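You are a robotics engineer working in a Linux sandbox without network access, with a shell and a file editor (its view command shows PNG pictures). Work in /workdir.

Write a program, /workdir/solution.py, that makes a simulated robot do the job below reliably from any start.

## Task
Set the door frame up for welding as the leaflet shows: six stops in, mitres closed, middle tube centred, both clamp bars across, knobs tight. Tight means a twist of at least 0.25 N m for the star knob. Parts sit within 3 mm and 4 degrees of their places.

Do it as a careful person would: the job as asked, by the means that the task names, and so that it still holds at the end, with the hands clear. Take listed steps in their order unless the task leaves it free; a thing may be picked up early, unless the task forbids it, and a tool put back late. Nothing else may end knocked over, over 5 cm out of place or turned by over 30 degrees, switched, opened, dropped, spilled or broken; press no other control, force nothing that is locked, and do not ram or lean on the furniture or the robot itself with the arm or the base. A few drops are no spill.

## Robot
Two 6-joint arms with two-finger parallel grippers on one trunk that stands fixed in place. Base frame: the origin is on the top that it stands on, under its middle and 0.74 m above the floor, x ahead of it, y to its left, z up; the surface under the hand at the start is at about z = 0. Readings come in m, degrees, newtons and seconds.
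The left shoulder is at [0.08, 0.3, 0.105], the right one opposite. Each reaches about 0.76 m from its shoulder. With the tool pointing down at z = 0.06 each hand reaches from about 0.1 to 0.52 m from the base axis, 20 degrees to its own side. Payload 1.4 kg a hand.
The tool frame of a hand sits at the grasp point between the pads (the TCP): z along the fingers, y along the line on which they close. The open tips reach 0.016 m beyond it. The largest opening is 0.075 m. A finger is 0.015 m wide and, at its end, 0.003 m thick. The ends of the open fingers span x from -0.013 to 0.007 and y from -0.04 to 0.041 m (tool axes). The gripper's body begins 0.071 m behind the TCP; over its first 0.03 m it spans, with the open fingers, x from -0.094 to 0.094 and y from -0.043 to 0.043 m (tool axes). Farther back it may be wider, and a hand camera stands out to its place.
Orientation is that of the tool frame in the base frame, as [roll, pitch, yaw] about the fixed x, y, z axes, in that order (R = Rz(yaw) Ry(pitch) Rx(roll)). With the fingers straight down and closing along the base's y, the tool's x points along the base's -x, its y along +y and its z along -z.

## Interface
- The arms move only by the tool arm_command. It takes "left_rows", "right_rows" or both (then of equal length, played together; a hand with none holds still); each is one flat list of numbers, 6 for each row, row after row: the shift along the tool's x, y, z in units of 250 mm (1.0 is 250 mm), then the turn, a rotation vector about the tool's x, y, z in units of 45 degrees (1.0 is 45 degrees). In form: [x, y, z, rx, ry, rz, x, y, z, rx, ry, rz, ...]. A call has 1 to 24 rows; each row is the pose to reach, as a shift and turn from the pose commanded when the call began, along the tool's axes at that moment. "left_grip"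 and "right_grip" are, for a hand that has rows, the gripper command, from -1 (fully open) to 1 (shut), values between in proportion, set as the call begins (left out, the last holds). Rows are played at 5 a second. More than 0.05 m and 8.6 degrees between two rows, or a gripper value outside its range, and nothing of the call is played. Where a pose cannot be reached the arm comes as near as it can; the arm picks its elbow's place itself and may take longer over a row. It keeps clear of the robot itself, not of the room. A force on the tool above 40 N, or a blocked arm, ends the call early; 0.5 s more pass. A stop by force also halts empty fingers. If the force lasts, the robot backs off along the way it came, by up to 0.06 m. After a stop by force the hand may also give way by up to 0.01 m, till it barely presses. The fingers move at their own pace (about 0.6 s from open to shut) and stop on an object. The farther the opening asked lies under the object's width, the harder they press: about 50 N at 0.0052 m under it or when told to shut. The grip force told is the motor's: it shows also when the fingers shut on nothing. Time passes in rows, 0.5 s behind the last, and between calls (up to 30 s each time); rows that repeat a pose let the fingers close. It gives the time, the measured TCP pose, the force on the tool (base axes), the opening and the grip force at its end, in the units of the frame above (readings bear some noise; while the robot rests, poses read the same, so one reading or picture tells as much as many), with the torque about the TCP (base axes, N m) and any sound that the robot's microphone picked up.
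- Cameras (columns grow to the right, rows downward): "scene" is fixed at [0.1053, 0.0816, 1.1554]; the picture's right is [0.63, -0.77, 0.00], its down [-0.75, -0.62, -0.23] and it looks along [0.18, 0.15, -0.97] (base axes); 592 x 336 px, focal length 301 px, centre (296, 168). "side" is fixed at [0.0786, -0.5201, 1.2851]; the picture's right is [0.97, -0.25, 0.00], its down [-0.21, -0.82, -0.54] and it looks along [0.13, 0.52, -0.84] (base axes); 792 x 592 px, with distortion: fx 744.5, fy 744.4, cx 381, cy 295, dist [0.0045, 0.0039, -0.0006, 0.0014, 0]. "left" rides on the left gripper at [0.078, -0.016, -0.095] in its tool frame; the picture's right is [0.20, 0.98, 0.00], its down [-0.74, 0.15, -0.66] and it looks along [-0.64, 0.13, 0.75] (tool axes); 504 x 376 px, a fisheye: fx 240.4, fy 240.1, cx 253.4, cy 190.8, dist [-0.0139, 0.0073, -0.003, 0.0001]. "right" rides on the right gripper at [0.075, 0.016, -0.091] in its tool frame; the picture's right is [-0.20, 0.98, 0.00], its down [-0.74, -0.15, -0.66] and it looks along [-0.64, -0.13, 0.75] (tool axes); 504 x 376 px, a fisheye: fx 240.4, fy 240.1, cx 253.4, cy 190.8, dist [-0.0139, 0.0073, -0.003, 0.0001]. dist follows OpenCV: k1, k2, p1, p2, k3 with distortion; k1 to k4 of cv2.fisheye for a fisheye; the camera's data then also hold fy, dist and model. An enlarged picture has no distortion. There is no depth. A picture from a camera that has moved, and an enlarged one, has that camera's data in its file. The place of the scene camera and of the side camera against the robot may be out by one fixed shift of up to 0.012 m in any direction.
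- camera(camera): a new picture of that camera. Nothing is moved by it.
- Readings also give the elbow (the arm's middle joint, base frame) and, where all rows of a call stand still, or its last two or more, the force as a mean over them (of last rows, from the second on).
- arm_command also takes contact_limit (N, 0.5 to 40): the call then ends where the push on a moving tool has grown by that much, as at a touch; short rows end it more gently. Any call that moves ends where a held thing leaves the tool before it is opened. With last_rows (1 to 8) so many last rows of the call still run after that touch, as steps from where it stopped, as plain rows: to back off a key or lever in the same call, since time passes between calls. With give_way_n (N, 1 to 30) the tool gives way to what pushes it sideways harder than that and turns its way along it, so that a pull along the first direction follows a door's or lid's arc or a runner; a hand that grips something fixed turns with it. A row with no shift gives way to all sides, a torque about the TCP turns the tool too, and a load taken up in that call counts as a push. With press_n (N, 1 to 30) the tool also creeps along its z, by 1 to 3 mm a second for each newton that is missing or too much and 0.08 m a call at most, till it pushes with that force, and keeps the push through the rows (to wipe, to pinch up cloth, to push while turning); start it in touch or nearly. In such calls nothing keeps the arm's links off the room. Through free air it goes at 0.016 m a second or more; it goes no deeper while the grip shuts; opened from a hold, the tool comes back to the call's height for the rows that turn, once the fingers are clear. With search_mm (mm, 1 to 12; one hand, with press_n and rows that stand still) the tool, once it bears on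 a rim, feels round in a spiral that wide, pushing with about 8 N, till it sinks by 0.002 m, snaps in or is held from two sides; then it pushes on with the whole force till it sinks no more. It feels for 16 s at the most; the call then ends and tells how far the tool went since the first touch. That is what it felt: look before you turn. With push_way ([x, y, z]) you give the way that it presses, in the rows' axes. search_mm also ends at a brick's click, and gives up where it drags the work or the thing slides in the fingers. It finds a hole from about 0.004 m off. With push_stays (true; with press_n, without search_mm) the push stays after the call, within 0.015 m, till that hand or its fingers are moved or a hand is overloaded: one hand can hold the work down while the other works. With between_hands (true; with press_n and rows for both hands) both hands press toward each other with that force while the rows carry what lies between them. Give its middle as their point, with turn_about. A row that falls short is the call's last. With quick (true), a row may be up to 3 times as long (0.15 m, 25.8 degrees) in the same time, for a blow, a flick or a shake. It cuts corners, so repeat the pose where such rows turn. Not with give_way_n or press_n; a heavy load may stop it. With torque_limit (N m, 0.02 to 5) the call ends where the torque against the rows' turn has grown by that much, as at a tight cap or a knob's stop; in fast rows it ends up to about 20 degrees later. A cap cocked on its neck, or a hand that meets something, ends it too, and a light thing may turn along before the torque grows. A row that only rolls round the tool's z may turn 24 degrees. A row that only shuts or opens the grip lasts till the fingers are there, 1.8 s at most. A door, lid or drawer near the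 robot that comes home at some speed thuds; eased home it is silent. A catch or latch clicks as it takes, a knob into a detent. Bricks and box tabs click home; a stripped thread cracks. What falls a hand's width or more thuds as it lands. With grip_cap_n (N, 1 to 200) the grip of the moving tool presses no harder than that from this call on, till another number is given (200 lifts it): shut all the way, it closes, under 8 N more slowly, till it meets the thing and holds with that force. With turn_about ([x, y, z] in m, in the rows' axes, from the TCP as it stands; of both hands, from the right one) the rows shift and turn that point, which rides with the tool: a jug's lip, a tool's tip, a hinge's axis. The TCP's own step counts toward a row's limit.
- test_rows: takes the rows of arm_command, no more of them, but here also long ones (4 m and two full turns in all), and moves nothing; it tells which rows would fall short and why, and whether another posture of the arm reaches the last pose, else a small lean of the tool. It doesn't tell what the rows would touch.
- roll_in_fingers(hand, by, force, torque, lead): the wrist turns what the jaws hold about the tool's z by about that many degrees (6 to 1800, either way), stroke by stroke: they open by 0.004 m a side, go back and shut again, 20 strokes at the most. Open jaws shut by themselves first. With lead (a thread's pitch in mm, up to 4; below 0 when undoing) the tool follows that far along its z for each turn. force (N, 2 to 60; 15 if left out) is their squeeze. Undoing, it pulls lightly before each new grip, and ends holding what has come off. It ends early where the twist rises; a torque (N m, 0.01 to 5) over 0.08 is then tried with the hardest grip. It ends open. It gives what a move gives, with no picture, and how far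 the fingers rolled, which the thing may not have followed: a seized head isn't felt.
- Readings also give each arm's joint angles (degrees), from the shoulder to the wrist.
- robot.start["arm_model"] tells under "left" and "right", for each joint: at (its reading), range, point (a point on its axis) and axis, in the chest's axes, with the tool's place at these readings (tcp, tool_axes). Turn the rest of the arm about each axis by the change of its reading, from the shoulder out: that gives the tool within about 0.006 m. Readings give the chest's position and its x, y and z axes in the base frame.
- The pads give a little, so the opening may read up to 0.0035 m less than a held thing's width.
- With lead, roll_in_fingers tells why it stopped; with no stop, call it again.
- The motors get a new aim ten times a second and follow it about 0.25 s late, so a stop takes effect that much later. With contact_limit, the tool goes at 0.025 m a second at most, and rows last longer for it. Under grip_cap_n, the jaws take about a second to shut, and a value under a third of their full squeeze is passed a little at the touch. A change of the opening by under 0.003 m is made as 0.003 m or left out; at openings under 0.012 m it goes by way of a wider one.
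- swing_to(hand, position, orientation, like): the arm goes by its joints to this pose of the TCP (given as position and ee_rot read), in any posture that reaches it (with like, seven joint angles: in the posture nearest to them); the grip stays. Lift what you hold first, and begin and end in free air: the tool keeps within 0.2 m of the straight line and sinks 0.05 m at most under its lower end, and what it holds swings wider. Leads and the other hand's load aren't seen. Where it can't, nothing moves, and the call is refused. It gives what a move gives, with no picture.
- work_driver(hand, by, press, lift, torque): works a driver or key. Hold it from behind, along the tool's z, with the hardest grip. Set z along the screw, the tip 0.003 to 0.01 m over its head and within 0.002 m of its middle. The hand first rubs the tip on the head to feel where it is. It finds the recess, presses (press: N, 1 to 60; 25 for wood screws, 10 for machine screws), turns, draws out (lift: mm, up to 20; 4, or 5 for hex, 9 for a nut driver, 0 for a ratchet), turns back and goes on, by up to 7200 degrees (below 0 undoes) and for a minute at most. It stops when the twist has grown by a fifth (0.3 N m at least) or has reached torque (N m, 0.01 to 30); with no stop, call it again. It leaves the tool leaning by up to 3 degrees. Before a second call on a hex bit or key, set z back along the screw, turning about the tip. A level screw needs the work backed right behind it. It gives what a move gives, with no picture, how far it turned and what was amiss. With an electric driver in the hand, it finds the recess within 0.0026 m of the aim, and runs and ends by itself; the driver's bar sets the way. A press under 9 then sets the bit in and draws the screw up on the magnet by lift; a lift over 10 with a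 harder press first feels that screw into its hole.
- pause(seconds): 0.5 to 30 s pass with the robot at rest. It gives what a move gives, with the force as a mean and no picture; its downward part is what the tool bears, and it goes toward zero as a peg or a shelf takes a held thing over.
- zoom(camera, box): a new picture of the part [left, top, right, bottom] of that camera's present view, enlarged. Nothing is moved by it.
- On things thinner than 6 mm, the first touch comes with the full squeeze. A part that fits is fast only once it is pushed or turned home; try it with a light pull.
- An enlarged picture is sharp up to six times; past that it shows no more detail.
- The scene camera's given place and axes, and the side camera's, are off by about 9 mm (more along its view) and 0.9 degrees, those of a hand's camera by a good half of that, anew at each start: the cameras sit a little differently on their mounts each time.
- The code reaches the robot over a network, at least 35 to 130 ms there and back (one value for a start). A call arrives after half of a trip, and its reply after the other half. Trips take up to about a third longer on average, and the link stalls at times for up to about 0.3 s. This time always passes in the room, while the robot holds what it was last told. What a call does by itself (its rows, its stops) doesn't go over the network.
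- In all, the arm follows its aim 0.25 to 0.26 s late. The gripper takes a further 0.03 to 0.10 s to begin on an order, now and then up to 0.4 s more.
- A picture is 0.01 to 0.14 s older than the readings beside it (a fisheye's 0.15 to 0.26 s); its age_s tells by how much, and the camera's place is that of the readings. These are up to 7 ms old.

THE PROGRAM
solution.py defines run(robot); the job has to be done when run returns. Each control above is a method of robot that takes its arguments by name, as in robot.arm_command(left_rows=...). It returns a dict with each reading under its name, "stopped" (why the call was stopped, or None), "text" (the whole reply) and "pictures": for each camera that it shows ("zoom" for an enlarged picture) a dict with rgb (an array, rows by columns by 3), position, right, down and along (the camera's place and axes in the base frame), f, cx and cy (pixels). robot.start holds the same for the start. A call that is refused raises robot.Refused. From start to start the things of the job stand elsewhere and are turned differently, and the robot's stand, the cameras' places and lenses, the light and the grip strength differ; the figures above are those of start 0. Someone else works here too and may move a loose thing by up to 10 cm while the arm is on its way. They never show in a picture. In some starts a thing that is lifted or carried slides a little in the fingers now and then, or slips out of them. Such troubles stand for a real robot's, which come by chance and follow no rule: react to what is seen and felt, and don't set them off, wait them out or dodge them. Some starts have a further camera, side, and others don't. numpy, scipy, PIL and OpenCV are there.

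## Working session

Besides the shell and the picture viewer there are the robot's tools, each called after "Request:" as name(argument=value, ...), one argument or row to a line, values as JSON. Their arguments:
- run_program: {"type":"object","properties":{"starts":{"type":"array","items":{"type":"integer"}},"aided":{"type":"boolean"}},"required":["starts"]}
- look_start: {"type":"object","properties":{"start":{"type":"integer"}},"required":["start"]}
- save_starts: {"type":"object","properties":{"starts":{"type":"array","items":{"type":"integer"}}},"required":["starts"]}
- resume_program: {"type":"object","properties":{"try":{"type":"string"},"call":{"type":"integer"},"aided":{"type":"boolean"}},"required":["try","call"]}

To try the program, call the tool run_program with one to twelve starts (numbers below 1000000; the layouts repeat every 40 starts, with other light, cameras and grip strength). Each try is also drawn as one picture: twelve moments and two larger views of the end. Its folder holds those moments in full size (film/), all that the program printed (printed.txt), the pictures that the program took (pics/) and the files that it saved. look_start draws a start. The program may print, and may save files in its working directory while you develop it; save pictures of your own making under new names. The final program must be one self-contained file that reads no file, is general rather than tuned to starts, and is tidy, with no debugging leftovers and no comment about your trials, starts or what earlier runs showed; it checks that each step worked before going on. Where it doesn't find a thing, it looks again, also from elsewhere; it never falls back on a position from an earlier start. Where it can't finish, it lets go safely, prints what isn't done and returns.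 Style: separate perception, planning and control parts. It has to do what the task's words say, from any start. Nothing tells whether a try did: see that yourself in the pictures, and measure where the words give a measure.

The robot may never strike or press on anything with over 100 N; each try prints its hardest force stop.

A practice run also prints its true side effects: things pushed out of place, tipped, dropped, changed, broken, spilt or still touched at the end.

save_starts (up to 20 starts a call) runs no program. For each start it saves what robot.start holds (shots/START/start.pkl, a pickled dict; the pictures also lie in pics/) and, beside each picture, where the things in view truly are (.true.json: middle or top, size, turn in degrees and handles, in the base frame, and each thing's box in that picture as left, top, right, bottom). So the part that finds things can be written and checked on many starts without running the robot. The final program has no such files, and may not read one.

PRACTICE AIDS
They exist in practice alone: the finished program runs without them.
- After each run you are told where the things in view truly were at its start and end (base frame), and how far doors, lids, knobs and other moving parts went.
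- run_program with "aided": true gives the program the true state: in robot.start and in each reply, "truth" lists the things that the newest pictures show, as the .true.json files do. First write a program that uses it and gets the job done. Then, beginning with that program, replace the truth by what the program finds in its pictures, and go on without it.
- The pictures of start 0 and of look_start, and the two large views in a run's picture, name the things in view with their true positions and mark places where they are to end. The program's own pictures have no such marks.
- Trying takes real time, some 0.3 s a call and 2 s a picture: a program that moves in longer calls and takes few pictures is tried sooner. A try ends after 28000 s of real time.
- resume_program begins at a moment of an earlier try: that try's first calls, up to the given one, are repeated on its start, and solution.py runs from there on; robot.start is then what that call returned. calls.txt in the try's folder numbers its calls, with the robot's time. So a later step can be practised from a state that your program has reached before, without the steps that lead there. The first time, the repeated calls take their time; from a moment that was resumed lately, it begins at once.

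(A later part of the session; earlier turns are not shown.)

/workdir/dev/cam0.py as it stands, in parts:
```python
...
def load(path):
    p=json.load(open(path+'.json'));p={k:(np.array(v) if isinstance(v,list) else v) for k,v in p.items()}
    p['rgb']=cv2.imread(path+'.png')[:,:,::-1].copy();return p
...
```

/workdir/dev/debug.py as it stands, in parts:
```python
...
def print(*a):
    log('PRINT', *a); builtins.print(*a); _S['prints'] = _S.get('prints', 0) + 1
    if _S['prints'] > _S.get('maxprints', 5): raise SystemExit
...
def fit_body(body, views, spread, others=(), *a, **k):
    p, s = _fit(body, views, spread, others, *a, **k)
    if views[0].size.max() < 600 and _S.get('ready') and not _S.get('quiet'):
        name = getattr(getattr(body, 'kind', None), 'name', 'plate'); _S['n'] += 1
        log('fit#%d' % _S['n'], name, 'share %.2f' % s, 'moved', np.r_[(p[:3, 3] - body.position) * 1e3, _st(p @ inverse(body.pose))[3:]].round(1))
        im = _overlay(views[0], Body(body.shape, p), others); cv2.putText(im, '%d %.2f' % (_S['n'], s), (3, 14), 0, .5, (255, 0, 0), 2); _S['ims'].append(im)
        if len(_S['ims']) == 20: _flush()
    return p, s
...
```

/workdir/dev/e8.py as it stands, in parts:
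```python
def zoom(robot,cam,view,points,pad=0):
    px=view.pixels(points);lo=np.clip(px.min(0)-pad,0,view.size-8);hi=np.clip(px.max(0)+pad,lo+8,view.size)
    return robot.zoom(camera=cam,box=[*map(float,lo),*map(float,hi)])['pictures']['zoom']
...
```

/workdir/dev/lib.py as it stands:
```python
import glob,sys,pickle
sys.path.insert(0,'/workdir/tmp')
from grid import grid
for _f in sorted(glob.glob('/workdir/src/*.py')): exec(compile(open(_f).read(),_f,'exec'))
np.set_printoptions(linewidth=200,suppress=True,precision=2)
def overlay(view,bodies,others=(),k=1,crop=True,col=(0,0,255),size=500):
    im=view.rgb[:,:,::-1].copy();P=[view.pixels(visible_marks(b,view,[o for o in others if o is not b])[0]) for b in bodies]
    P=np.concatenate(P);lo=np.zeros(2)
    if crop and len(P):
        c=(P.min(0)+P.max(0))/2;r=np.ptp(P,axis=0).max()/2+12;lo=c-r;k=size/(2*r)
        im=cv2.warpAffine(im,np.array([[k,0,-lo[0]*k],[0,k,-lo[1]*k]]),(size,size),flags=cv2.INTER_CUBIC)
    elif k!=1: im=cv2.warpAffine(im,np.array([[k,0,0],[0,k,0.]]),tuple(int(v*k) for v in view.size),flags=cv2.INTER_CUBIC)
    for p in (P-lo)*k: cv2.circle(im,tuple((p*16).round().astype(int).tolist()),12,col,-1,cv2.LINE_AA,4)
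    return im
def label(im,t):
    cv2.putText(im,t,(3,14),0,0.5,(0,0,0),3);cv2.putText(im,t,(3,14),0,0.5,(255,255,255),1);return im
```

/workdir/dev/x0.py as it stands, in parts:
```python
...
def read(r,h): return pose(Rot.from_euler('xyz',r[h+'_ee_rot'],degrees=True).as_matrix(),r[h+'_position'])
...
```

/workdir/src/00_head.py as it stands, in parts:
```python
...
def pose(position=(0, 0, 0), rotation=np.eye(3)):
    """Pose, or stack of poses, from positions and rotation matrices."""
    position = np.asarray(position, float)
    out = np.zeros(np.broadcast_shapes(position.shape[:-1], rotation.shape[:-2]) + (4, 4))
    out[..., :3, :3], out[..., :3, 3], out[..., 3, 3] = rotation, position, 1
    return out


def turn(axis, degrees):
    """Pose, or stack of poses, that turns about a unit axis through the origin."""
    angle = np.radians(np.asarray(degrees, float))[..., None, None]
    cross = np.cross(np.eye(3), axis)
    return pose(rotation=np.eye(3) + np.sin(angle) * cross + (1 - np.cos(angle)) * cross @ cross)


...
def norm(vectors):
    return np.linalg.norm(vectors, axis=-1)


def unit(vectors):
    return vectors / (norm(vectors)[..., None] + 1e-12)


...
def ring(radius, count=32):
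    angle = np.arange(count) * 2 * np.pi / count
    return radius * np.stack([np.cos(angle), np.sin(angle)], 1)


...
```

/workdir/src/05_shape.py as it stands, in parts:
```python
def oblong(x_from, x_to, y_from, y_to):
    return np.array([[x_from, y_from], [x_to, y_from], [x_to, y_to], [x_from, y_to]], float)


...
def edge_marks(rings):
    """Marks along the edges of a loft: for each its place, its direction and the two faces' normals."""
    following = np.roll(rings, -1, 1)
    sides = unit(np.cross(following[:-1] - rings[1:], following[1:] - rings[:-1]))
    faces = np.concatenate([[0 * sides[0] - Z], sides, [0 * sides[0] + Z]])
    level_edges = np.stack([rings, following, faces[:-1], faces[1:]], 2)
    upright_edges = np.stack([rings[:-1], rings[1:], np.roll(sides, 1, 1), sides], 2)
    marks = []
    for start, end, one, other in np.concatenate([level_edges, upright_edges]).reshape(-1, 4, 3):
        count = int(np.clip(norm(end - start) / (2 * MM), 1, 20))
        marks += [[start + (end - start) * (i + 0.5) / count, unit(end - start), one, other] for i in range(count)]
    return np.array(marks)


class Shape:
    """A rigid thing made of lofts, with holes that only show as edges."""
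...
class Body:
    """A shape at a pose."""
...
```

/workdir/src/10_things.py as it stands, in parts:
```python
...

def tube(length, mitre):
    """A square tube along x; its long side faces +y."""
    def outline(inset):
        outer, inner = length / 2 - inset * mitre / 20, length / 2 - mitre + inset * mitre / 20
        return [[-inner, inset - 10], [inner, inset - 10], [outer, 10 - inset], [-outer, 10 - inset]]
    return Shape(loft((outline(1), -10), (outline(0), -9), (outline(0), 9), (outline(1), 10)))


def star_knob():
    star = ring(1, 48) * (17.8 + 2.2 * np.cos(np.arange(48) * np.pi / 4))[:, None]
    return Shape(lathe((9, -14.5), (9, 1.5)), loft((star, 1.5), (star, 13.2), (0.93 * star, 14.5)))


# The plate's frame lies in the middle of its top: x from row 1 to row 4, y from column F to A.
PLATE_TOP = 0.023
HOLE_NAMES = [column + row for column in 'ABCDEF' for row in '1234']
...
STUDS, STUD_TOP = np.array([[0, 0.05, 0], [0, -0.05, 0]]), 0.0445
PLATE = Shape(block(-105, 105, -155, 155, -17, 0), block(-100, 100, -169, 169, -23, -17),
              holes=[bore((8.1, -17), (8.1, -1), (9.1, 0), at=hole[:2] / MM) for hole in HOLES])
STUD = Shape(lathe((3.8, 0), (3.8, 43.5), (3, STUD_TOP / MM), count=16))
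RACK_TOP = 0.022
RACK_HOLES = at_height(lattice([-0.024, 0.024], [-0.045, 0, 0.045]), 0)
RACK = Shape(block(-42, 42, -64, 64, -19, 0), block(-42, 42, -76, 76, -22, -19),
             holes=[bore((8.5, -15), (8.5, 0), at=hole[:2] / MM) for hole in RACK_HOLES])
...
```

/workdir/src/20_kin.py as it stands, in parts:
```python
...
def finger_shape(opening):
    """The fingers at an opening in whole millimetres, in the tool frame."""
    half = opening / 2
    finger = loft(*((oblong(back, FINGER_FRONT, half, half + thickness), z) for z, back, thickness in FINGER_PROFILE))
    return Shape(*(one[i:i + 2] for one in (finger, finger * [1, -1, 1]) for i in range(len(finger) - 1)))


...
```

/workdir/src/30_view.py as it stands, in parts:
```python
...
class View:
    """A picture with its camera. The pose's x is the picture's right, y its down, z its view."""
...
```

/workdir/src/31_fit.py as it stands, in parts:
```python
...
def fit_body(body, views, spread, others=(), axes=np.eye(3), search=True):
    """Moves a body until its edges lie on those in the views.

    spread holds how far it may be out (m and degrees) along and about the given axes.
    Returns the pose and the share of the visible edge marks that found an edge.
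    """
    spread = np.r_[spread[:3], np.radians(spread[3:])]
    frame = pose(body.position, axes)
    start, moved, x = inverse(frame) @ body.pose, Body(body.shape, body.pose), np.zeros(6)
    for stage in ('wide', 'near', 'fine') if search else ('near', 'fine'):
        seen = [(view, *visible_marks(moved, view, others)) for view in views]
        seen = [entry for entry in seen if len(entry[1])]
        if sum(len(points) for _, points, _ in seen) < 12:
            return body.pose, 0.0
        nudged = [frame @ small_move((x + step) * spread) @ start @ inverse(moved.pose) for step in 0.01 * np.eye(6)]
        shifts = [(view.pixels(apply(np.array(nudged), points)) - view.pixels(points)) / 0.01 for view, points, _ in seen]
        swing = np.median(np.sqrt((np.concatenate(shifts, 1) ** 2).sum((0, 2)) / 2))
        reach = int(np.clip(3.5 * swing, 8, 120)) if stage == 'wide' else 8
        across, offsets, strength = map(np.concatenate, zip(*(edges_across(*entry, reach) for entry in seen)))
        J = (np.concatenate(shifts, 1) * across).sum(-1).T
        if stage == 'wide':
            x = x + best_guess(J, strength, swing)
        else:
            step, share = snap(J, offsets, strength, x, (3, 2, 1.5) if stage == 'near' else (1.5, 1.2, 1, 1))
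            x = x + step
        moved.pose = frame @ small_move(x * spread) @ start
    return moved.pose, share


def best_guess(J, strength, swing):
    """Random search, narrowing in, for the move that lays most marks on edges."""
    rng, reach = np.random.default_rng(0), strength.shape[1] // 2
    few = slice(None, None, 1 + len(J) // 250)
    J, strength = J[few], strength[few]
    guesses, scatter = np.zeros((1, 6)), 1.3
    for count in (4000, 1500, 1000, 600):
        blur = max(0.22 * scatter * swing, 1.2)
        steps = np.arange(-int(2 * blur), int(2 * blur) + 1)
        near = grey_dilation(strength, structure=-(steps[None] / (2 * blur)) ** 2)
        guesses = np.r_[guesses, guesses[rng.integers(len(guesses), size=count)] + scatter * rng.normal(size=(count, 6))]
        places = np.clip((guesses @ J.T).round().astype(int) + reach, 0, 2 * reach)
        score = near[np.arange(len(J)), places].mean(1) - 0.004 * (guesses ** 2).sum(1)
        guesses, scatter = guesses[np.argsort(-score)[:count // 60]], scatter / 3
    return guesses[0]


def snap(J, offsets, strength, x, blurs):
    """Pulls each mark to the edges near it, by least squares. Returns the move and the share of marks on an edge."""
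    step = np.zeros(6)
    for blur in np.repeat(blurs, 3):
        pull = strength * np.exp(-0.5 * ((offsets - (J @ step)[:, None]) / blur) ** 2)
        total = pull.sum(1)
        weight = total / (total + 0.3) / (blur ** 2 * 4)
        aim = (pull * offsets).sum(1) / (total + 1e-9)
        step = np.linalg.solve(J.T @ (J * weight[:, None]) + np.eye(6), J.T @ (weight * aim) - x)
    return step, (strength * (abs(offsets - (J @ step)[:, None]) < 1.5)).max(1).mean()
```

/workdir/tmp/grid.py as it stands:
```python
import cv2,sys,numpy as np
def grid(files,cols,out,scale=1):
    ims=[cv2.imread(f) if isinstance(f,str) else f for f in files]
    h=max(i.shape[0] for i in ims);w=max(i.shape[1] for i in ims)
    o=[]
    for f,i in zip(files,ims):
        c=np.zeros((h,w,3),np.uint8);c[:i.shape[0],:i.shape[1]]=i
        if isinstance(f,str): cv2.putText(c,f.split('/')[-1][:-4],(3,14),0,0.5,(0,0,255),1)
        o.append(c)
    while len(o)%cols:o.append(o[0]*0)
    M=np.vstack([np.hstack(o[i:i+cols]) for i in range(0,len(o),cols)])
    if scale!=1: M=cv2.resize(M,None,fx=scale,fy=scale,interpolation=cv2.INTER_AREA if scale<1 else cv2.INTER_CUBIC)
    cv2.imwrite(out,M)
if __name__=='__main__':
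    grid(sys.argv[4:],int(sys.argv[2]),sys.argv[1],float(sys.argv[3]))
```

```bash
cd /workdir && cat runs/017_start2/log.txt | cut -c1-700; ls runs/017_start2/film
```

```text
start 754.8 [0.3551, -0.0525, 0.1019] [178.6, 1.3, -58.0] [2.1, 3.1, 0.4] [-0.02, 0.04, 0.03] 0.0348 None [('clamp', [0.349, -0.05, 0.05], -90.0, 0), ('star ', [0.35, -0.051, 0.086], -1.0, 1)]
    [] {'stopped': None, 'arm_model': {'left': {'at': [0.61, 24.74, 0.0, 76.34, 78.56, 88.64, 0.94], 'range': [[-148.0, 173.0], [-88.0, 118.0], [0.0, 0.0], [2.0, 175.0], [-88.0, 88.0], [2.0, 178.0], [-118.0, 118.0]], 'point': [[0.06, 0.3, -0.0409], [0.08, 0.2998, 0.0], [0.08, 0.2998, 0.0], [0.1905, 0.2986, 0.2398], [0.4424, 0.2959, 0.2516], [0.4824, 0.2955, 0.1778], [0.4431, 0.2951, 0.1423]], 'axis': [[0.0, 0.0, -1.0], [0.0106, 0.9999, 0.0], [0.0, 0.0, 0.0], [0.0106, 0.9999, 0.0], [0.0106, 0.9999, 0.0], [0.9999, -0.0106, 0.0063], [-0.0061, 0.0238, 0.9997]], 'slides': [False, False, False, False, False, False, False], 'tcp': [0.3999, 0.2917, 0.0111], 'tool_axes': [[-1.0, -0.0058, -0.0059], [-
press 757.1 [0.3546, -0.0512, 0.0934] [179.0, 1.6, -57.9] [4.2, 6.2, 6.1] [-0.59, 0.58, -0.02] 0.0347 None [('clamp', [0.349, -0.05, 0.05], -90.0, 0), ('star ', [0.35, -0.05, 0.078], 0.0, 0)]
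    [] {'stopped': None}
roll 765.6 [0.3573, -0.0457, 0.0909] [-178.9, -1.0, 122.4] [2.4, 1.5, 1.9] [-0.04, 0.04, 0.05] 0.0545 None [('clamp', [0.349, -0.05, 0.05], -90.0, 0), ('star ', [0.35, -0.05, 0.077], -177.0, 0)]
    ['fingers rolled: 180.0', 'strokes: 2'] {'stopped': None, 'fingers rolled': 180.0, 'strokes': 2}
roll 839.3 [0.3485, -0.0462, 0.0726] [-179.3, -0.8, 102.4] [2.9, 2.9, 1.3] [0.0, 0.09, 0.06] 0.075 None [('clamp', [0.349, -0.05, 0.05], -93.0, 0), ('star ', [0.35, -0.05, 0.077], 179.0, 0)]
    ['fingers rolled: 4.0', 'strokes: 3'] {'stopped': None, 'fingers rolled': 4.0, 'strokes': 3}
roll 913.6 [0.3526, -0.0514, 0.0654] [178.4, -0.3, 118.1] [3.2, 2.7, 2.1] [0.0, 0.07, 0.06] 0.0748 None [('clamp', [0.35, -0.049, 0.05], -126.0, 0), ('star ', [0.35, -0.05, 0.077], 125.0, 0)]
    ['fingers rolled: 59.0', 'strokes: 3'] {'stopped': None, 'fingers rolled': 59.0, 'strokes': 3}
roll 947.0 [0.3506, -0.0551, 0.0514] [178.4, -0.7, 97.1] [3.5, 2.4, -0.3] [-0.08, 0.15, 0.06] 0.0353 the arm has no room for the strokes [('clamp', [0.349, -0.05, 0.05], -161.0, 0), ('star ', [0.35, -0.05, 0.077], 125.0, 0)]
    ['fingers rolled: 3.0', 'strokes: 3', 'stopped: the arm has no room for the strokes'] {'stopped': 'the arm has no room for the strokes', 'fingers rolled': 3.0, 'strokes': 3}
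00_0s.png
01_39s.png
02_83s.png
03_110s.png
04_158s.png
05_198s.png
06_282s.png
07_350s.png
08_480s.png
09_593s.png
10_839s.png
11_947s.png
```

View /workdir/runs/017_start2/film.png

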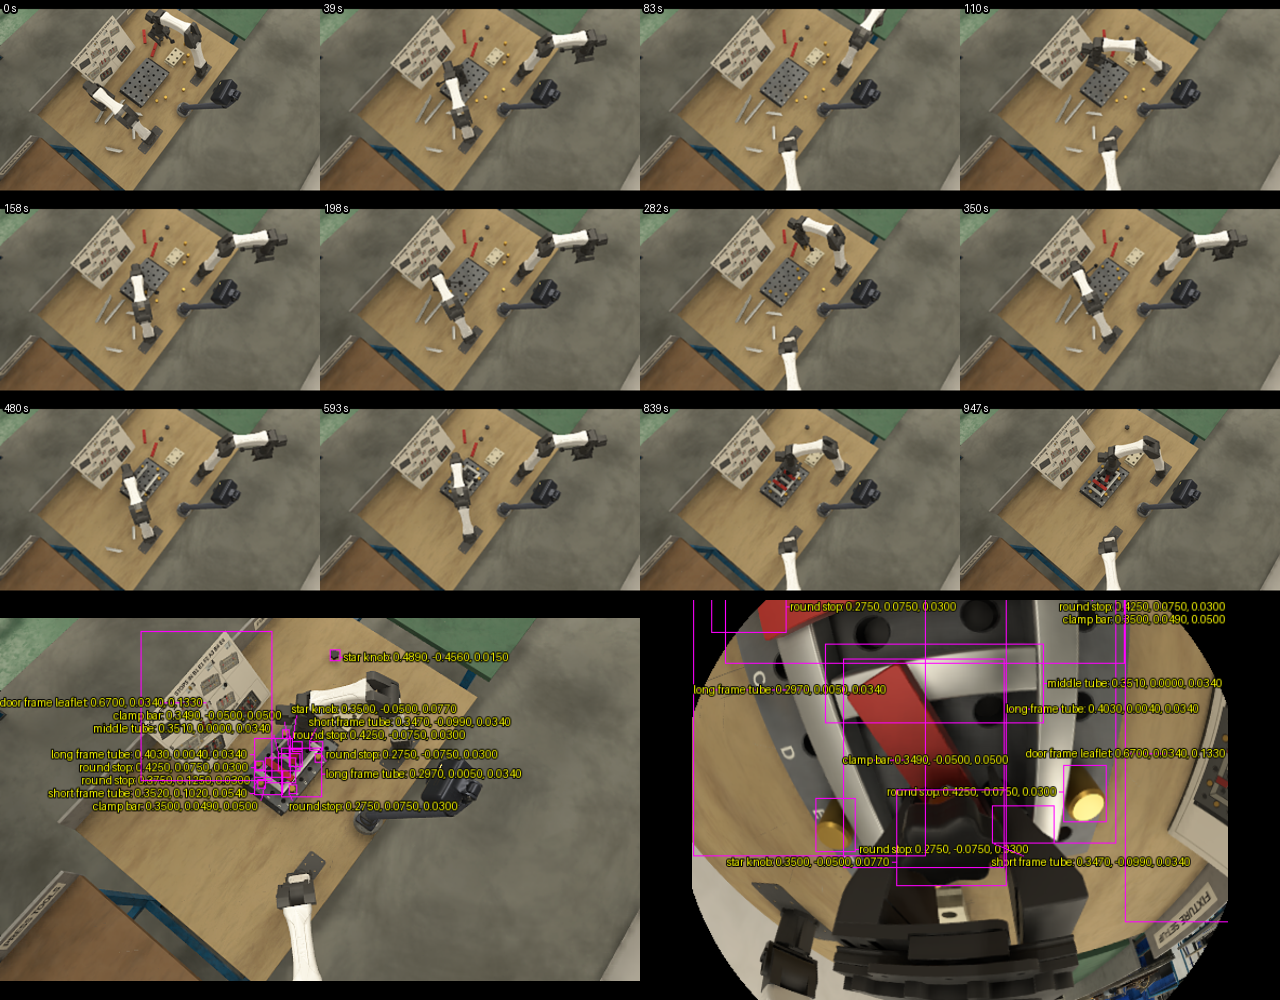

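```bash
cd /workdir && python3 -c "
import cv2
im=cv2.imread('runs/016_start2/sheet01.jpg');cv2.imwrite('tmp/a.png',im[600:])"; ls runs/016_start2/pics | sed -n '1,3p;60,64p'; ls runs/016_start2/pics | wc -l
```

```text
000_left.json
000_left.png
000_right.json
067_zoom.png
070_zoom.json
070_zoom.png
072_zoom.json
072_zoom.png
204
```

View /workdir/tmp/a.png

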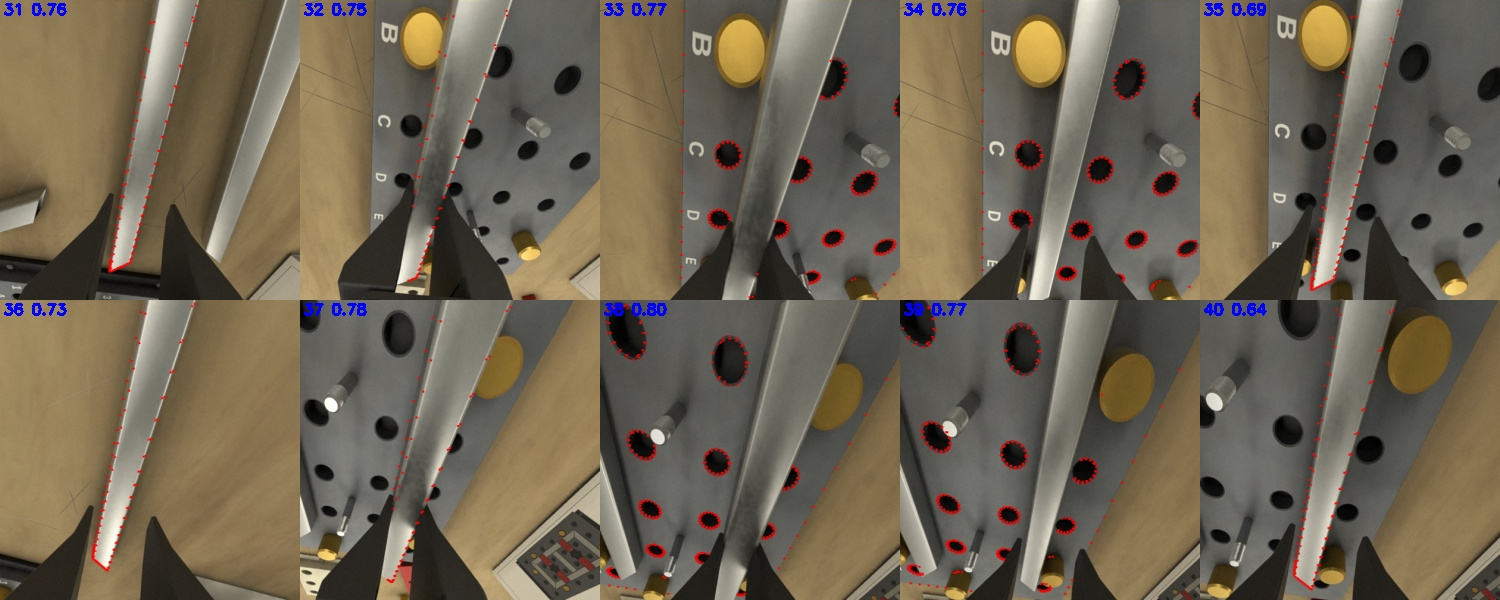

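```bash
cd /workdir && ls runs/016_start2/pics/{29,33,36,37}*.png; python3 - <<'E'
import sys,cv2,glob;sys.path.insert(0,'tmp')
from grid import grid
f=sorted(glob.glob('runs/016_start2/pics/*zoom.png'))
def near(n): return min(f,key=lambda x:abs(int(x.split('/')[-1][:3])-n))
a=[cv2.imread(near(n)) for n in(300,335,371)]
b=[cv2.resize(i[y:y+252,x:x+252],None,fx=2,fy=2,interpolation=cv2.INTER_CUBIC) for i,(x,y) in zip(a,((170,10),(150,60),(150,20)))]
grid(a+b,3,'tmp/a.png',1)
E
```

```text
runs/016_start2/pics/295_zoom.png
runs/016_start2/pics/296_zoom.png
runs/016_start2/pics/333_zoom.png
runs/016_start2/pics/339_zoom.png
runs/016_start2/pics/364_zoom.png
runs/016_start2/pics/365_zoom.png
runs/016_start2/pics/369_zoom.png
runs/016_start2/pics/376_zoom.png
runs/016_start2/pics/377_zoom.png
```

View /workdir/tmp/a.png

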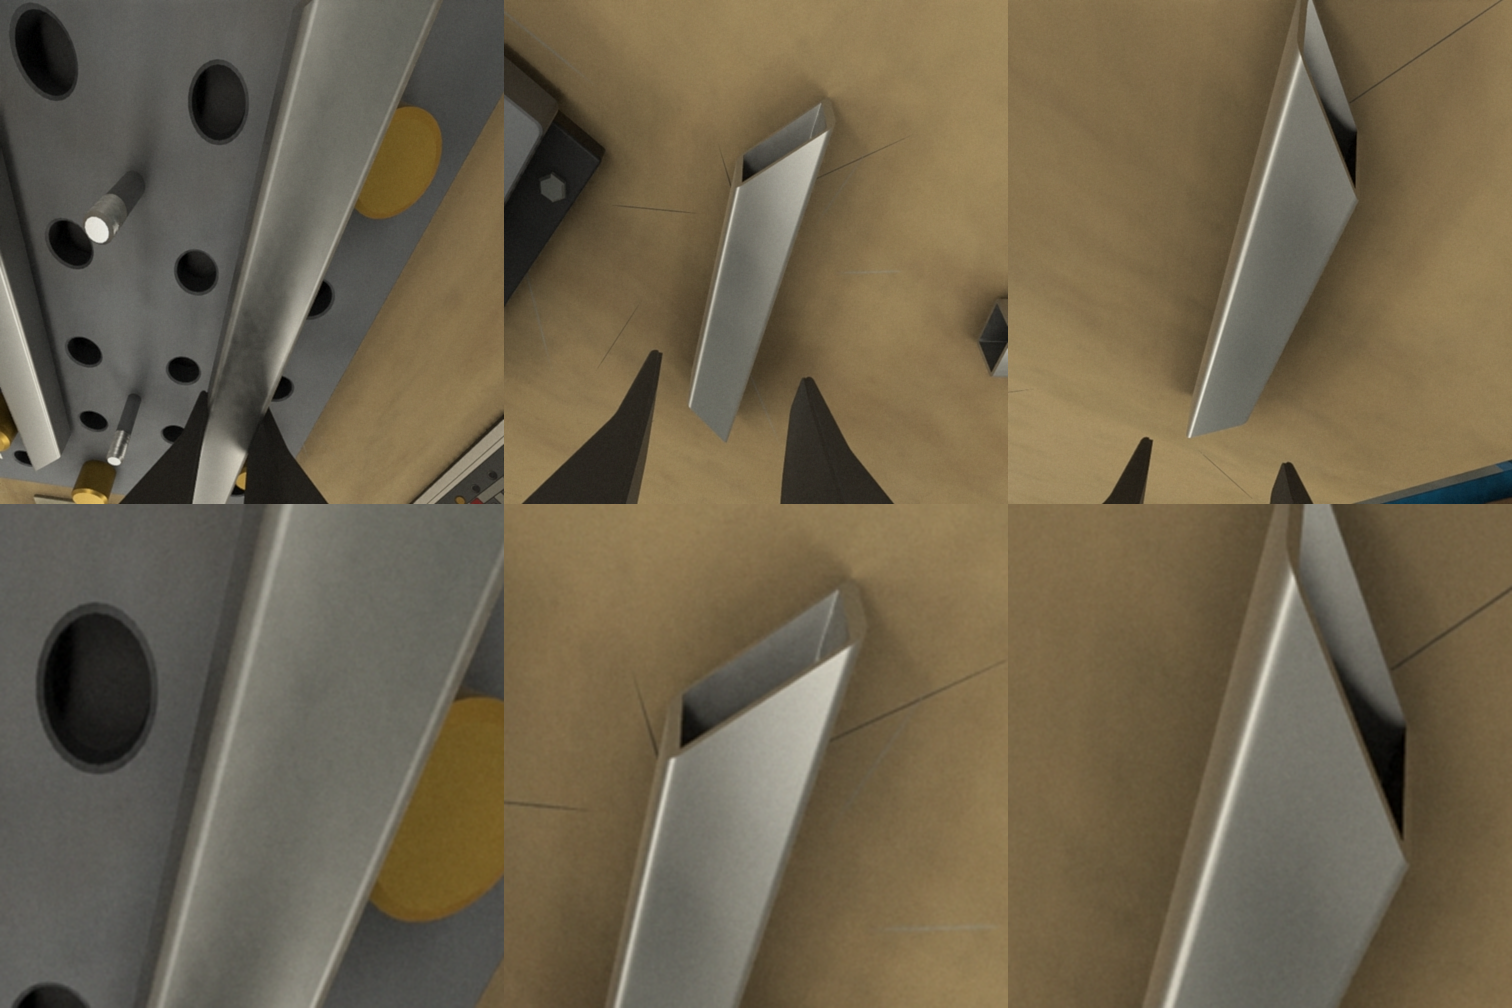

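```bash
cd /workdir && cat dev/dims.py | head -30; python3 - <<'E'
s=open('src/05_shape.py').read()
s=s.replace("""    faces = np.concatenate([[0 * sides[0] - Z], sides, [0 * sides[0] + Z]])
""","""    caps = unit(np.cross(rings, following).sum(1))[[0, -1]]
    caps *= np.sign(caps @ (rings[-1] - rings[0]).mean(0))[:, None] * [[-1], [1]]
    faces = np.concatenate([[0 * sides[0] + caps[0]], sides, [0 * sides[0] + caps[1]]])
""")
s=s.replace("count = int(np.clip(norm(end - start) / (2 * MM), 1, 20))","count = max(int(1.6 * (norm(end - start) / (2 * MM)) ** 0.7), 1)")
open('src/05_shape.py','w').write(s)
s=open('src/10_things.py').read()
old=s[s.index("def tube("):s.index("def star_knob")]
new='''def tube(length, mitre, rounding=2, wall=1.5):
    """A square tube with rounded corners along x; its long side faces +y."""
    def ends(section):
        half = length / 2 - mitre * (10 - section[:, 0]) / 20
        return np.array([np.c_[-half, section], np.c_[half, section]]) * MM

    arcs = np.roll(ring(rounding, 8), 4, 0)
    inner = 10 - rounding
    outside = [corner + arcs[(2 * i + j) % 8] for i, corner in enumerate(oblong(-inner, inner, -inner, inner)) for j in range(3)]
    return Shape(ends(np.array(outside)), holes=[ends(oblong(wall - 10, 10 - wall, wall - 10, 10 - wall)[::-1])])


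'''
open('src/10_things.py','w').write(s.replace(old,new))
E
cat > dev/tdims.py <<'E'
exec(open('/workdir/dev/lib.py').read())
L={'long frame tube':(224,20),'short frame tube':(124,20),'middle tube':(84,0)}
C=[]
for f in sorted(glob.glob('/workdir/runs/01[23]_*/d.pkl')):
    D=pickle.load(open(f,'rb'))
    for c in D['close']:
        t=c['t']
        if t['name'] in L:
            v=View(c['pic'],c['cam']);b=Body(tube(*L[t['name']]),pose(t['centre'])@turn(Z,t['yaw']+180));fg=Body(finger_shape(75),c['tool'])
            p,s=fit_body(b,[v],[8*MM,8*MM,6*MM,1,1,3],[fg]);p,s=fit_body(Body(b.shape,p),[v],[2*MM,2*MM,2*MM,1,1,1],[fg])
            if s>.5:C.append((t['name'],v,p,fg))
print(len(C))
for r,w in [(1,1.5),(1.5,1.5),(2,1.5),(2.5,1.5),(3,1.5),(2,1),(2,1.25),(2,1.75),(2,2),(3,2)]:
    sh={k:tube(*L[k],r,w) for k in L}
    R=[fit_body(Body(sh[n],p),[v],[2*MM,2*MM,2*MM,1,1,1],[fg],search=False) for n,v,p,fg in C]
    print(r,w,[np.mean([s for (p,s),c in zip(R,C) if c[0]==k]).round(3) for k in L])
sh={k:tube(*L[k]) for k in L}
grid([overlay(v,[Body(sh[n],p)],[fg],size=500) for n,v,p,fg in [c for c in C if c[0]!='long frame tube'][::3][:6]],3,'/workdir/tmp/a.png')
E
python3 dev/tdims.py
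```

```text
exec(open('/workdir/dev/lib.py').read())
def stop(peg=15,pr=8,c1=1.5,c2=2.5,c3=.5):
    return Shape(loft((ring(pr-c1),-20.5),(ring(pr),-20.5+c1),(ring(pr),-20.5+peg)),loft((ring(12),-20.5+peg),(ring(12),20.5-c2),(ring(12-c2),20.5)))
def tube(L,m=20,c=1.0):
    def o(i): return np.array([[-L/2+m-i*m/20,-10+i],[L/2-m+i*m/20,-10+i],[L/2-i*m/20,10-i],[-L/2+i*m/20,10-i]])
    return Shape(loft((o(c),-10),(o(0),c-10),(o(0),10-c),(o(c),10)))
def bar(r=4.75,c=1,e=.5):
    return Shape(loft((oblong(-60,60,-12,12),-6),(oblong(-60,60,-12,12),6)),holes=[loft((ring(r+c,16)[::-1],-6),(ring(r,16)[::-1],c-6),(ring(r,16)[::-1],6-c),(ring(r+c,16)[::-1],6))])
def knob(a=2.2,t=13,c=1.3,hub=9):
    s=ring(1,48)*(20-a+a*np.cos(np.arange(48)*np.pi/4))[:,None]
    return Shape(loft((ring(hub),-14.5),(ring(hub),14.5-t)),loft((s,14.5-t),(s,14.5-c),(s*(1-c/19),14.5)))
def cases():
    for f in sorted(glob.glob('/workdir/runs/01[23]_*/d.pkl')):
        D=pickle.load(open(f,'rb'))
        for c in D['close']: yield f,c
def initial(c,shape):
    t=c['t'];n=t['name'];P=pose(t['centre'])@turn(Z,t['yaw']);v=View(c['pic'],c['cam'])
    if 'stop' in n:
        if t['centre'][2]>.015: C=[pose([*t['centre'][:2],.0205])]
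        else: C=[pose([*t['centre'][:2],.012])@turn(Z,a)@turn(Y,90) for a in range(0,360,20)]
    elif 'knob' in n: C=[pose([*t['centre'][:2],.0145])@turn(Z,t['yaw']+a) for a in (0,30)]
    elif 'bar' in n: C=[P@turn(Z,90)]
    else: C=[P,P@turn(Z,180)]
    O=[(0,0),(14,0),(-14,0),(0,14),(0,-14),(14,14),(14,-14),(-14,14),(-14,-14),(0,26),(0,-26),(26,0)]
    R=[fit_body(Body(shape,pose([o[0]*MM,o[1]*MM,0])@p),[v],[4*MM,4*MM,3*MM,.7,.7,8 if len(C)>2 else 3]) for p in C for o in O]
    i=np.argmax([r[1] for r in R]);return v,R[i][0],R[i][1],i//len(O)
if __name__=='__main__':
    import time
    S={'round stop':stop(),'long frame tube':tube(224),'short frame tube':tube(124),'middle tube':tube(84,0),'clamp bar':bar(),'star knob':knob()}
    out={k:[] for k in S};t0=time.time();log=open('/workdir/tmp/log.txt','w')
33
1 1.5 [np.float32(0.776), np.float32(0.666), np.float32(0.704)]
1.5 1.5 [np.float32(0.797), np.float32(0.681), np.float32(0.755)]
2 1.5 [np.float32(0.806), np.float32(0.704), np.float32(0.733)]
2.5 1.5 [np.float32(0.815), np.float32(0.701), np.float32(0.721)]
3 1.5 [np.float32(0.814), np.float32(0.696), np.float32(0.706)]
2 1 [np.float32(0.817), np.float32(0.774), np.float32(0.742)]
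2 1.25 [np.float32(0.808), np.float32(0.736), np.float32(0.731)]
2 1.75 [np.float32(0.754), np.float32(0.702), np.float32(0.733)]
2 2 [np.float32(0.713), np.float32(0.684), np.float32(0.664)]
3 2 [np.float32(0.732), np.float32(0.672), np.float32(0.652)]
```

View /workdir/tmp/a.png

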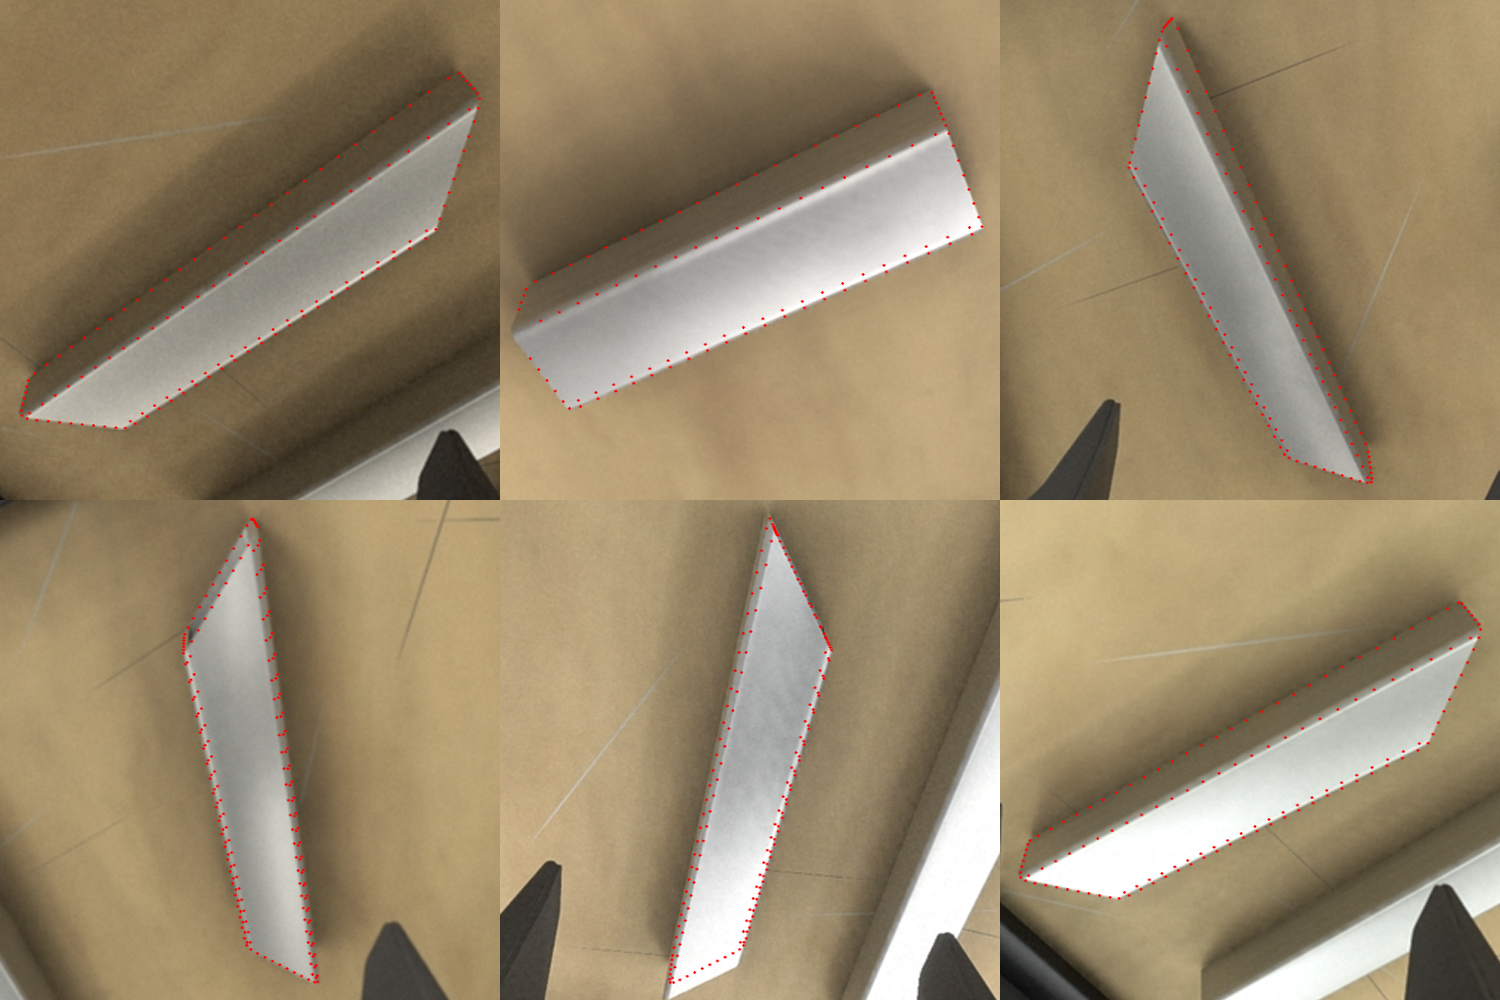

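```bash
cd /workdir && python3 - <<'E'
s=open('src/31_fit.py').read()
s=s.replace('''        if stage == 'wide':
            x = x + best_guess(J, strength, swing)
        else:
            step, share = snap(J, offsets, strength, x, (3, 2, 1.5) if stage == 'near' else (1.5, 1.2, 1, 1))
''','''        worth = worth_of_marks(J)
        if stage == 'wide':
            x = x + best_guess(J, worth, strength, swing)
        else:
            step, share = snap(J, worth, offsets, strength, x, (3, 2, 1.5) if stage == 'near' else (1.5, 1.2, 1, 1))
''')
s=s.replace('''def best_guess(J, strength, swing):''','''def worth_of_marks(J):
    """Weights that let the few marks at a long thing's ends count against the many along its sides."""
    worth = np.ones(len(J))
    for _ in range(2):
        leverage = (J @ np.linalg.inv(J.T @ (J * worth[:, None]) + 30 * np.eye(6)) * J).sum(1)
        worth = np.clip(leverage / (leverage.mean() + 1e-12), 0.25, 4)
    return worth / worth.mean()


def best_guess(J, worth, strength, swing):''')
s=s.replace('''    few = slice(None, None, 1 + len(J) // 250)
    J, strength = J[few], strength[few]
''','''    few = np.searchsorted(np.cumsum(worth), (np.arange(250) + 0.5) * worth.sum() / 250)
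    J, strength = J[few], strength[few]
''')
s=s.replace("def snap(J, offsets,","def snap(J, worth, offsets,")
s=s.replace("weight = total / (total + 0.3) / (blur ** 2 * 4)","weight = worth * total / (total + 0.3) / (blur ** 2 * 4)")
s=s.replace("(strength * (abs(offsets - (J @ step)[:, None]) < 1.5)).max(1).mean()","(worth * (strength * (abs(offsets - (J @ step)[:, None]) < 1.5)).max(1)).mean()")
open('src/31_fit.py','w').write(s)
s=open('src/10_things.py').read()
s=s.replace("wall=1.5","wall=1").replace("PLATE_TOP = 0.023","PLATE_TOP = 0.024").replace("-169, 169, -23, -17","-169, 169, -24, -17").replace("RACK_TOP = 0.022","RACK_TOP = 0.023").replace("-76, 76, -22, -19","-76, 76, -23, -19")
open('src/10_things.py','w').write(s)
s=open('dev/tdims.py').read()
s=s.replace("[(1,1.5),(1.5,1.5),(2,1.5),(2.5,1.5),(3,1.5),(2,1),(2,1.25),(2,1.75),(2,2),(3,2)]","[(1.2,1),(1.5,1),(2,1),(2.5,1),(2,.7),(2,.85),(2,1.2),(2,1.5),(1.5,.8),(1.5,1.2)]").replace("sh={k:tube(*L[k]) for k in L}\ngrid","""sh={k:tube(*L[k]) for k in L}
rng=np.random.default_rng(0)
for k in L:
  E=[]
  for n,v,p,fg in C:
    if n!=k: continue
    R=[fit_body(Body(sh[n],pose(rng.normal(size=3)*[.003,.003,.002])@p@turn(Z,rng.normal()*1.5)),[v],[4*MM,4*MM,3*MM,0,0,3],[fg])[0][:3,3] for i in range(8)]
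    E.append(np.sort(norm(R-np.median(R,0))*1e3)[-2:].round(1).tolist())
  print(k,E)
grid""")
open('dev/tdims.py','w').write(s)
E
python3 dev/tdims.py
```

```text
34
1.2 1 [np.float64(0.774), np.float64(0.728), np.float64(0.711)]
1.5 1 [np.float64(0.777), np.float64(0.755), np.float64(0.704)]
2 1 [np.float64(0.782), np.float64(0.777), np.float64(0.71)]
2.5 1 [np.float64(0.791), np.float64(0.786), np.float64(0.714)]
2 0.7 [np.float64(0.768), np.float64(0.758), np.float64(0.736)]
2 0.85 [np.float64(0.773), np.float64(0.761), np.float64(0.711)]
2 1.2 [np.float64(0.788), np.float64(0.752), np.float64(0.71)]
2 1.5 [np.float64(0.775), np.float64(0.721), np.float64(0.73)]
1.5 0.8 [np.float64(0.765), np.float64(0.747), np.float64(0.687)]
1.5 1.2 [np.float64(0.784), np.float64(0.719), np.float64(0.722)]
long frame tube [[0.1, 0.2], [0.2, 0.3], [1.9, 3.3], [0.1, 0.1], [2.9, 10.8], [0.1, 0.2], [0.1, 0.1], [5.2, 9.1], [0.9, 1.0], [0.2, 0.2], [0.2, 0.2], [0.2, 0.3], [2.3, 2.5], [0.3, 0.4], [0.2, 0.3]]
short frame tube [[0.0, 0.1], [0.2, 8.7], [0.1, 0.2], [6.7, 7.1], [0.1, 0.2], [0.1, 0.2], [0.2, 0.2], [0.1, 0.1], [0.1, 0.2], [0.1, 0.1], [0.0, 0.1], [0.1, 0.1], [0.1, 0.2]]
middle tube [[0.1, 0.2], [0.1, 0.1], [0.1, 0.1], [0.7, 0.8], [0.1, 0.1], [0.1, 0.1]]
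```

```bash
cd /workdir && cat > dev/tfit.py <<'E'
exec(open('/workdir/dev/lib.py').read())
import time,os
NAMES={'round stop':STOP,'long frame tube':LONG_TUBE,'short frame tube':SHORT_TUBE,'middle tube':MIDDLE_TUBE,'clamp bar':BAR,'star knob':KNOB}
if not os.path.exists('/workdir/tmp/bench.pkl'):
  C=[];rng=np.random.default_rng(1)
  for f in sorted(glob.glob('/workdir/runs/01[23]_*/d.pkl')):
    D=pickle.load(open(f,'rb'))
    for i,c in enumerate(D['close']):
        t=c['t'];k=NAMES[t['name']]
        if t['tilt']>20 or (k is STOP and i%2): continue
        v=View(c['pic'],c['cam']);p0=pose(t['centre'])@turn(Z,t['yaw']+{BAR:90,KNOB:0}.get(k,180));fg=Body(finger_shape(75),c['tool'])
        p,s=max((fit_body(Body(k.shape,pose(rng.normal(size=3)*[.01,.01,0])@p0),[v],[8*MM,8*MM,4*MM,.5,.5,3],[fg]) for _ in range(6)),key=lambda r:r[1])
        p,s=max((fit_body(Body(k.shape,pose(rng.normal(size=3)*.003)@p),[v],[3*MM,3*MM,3*MM,.3,.3,2],[fg]) for _ in range(6)),key=lambda r:r[1])
        if s>.45:C.append((t['name'],c['pic'],c['cam'],p,c['tool'],s))
  pickle.dump(C,open('/workdir/tmp/bench.pkl','wb'))
C=pickle.load(open('/workdir/tmp/bench.pkl','rb'))
def bench(tag):
    t0=time.time();rng=np.random.default_rng(0);out=[];bad=[]
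    for name,k in NAMES.items():
        E=[]
        for j,(n,pic,cam,p,tool,s0) in enumerate(C):
            if n!=name: continue
            v=View(pic,cam);fg=Body(finger_shape(75),tool)
            for i in range(4):
                r,s=fit_body(Body(k.shape,pose(rng.normal(size=3)*[.004,.004,.0025])@p@turn(Z,rng.normal()*1.5)),[v],[4*MM,4*MM,3*MM,0,0,3],[fg])
                E.append(norm((r-p)[:3,3])*1e3)
                if E[-1]>1.5: bad.append((j,round(E[-1],1),round(s-s0,2)))
        E=np.array(E);out.append('%s %d/%d %.2f'%(name[:5],(E>1.5).sum(),len(E),np.median(E)))
    print(tag,out,'%.0fs'%(time.time()-t0));print('   ',[(a,float(b),float(c)) for a,b,c in bad][:30],flush=True)
if __name__=='__main__': bench('base')
E
python3 dev/tfit.py
```

```text
base ['round 0/52 0.11', 'long  5/64 0.23', 'short 2/52 0.14', 'middl 0/28 0.12', 'clamp 2/64 0.07', 'star  6/56 0.24'] 8s
    [(19, 2.1, 0.01), (19, 2.8, -0.01), (40, 6.5, -0.17), (49, 4.8, -0.07), (61, 2.9, -0.09), (48, 7.2, -0.01), (48, 3.4, -0.05), (12, 3.8, -0.06), (53, 3.7, -0.17), (16, 1.8, -0.41), (52, 4.1, -0.35), (52, 1.9, 0.0), (71, 2.8, -0.12), (74, 3.2, -0.06), (74, 1.7, -0.08)]
```

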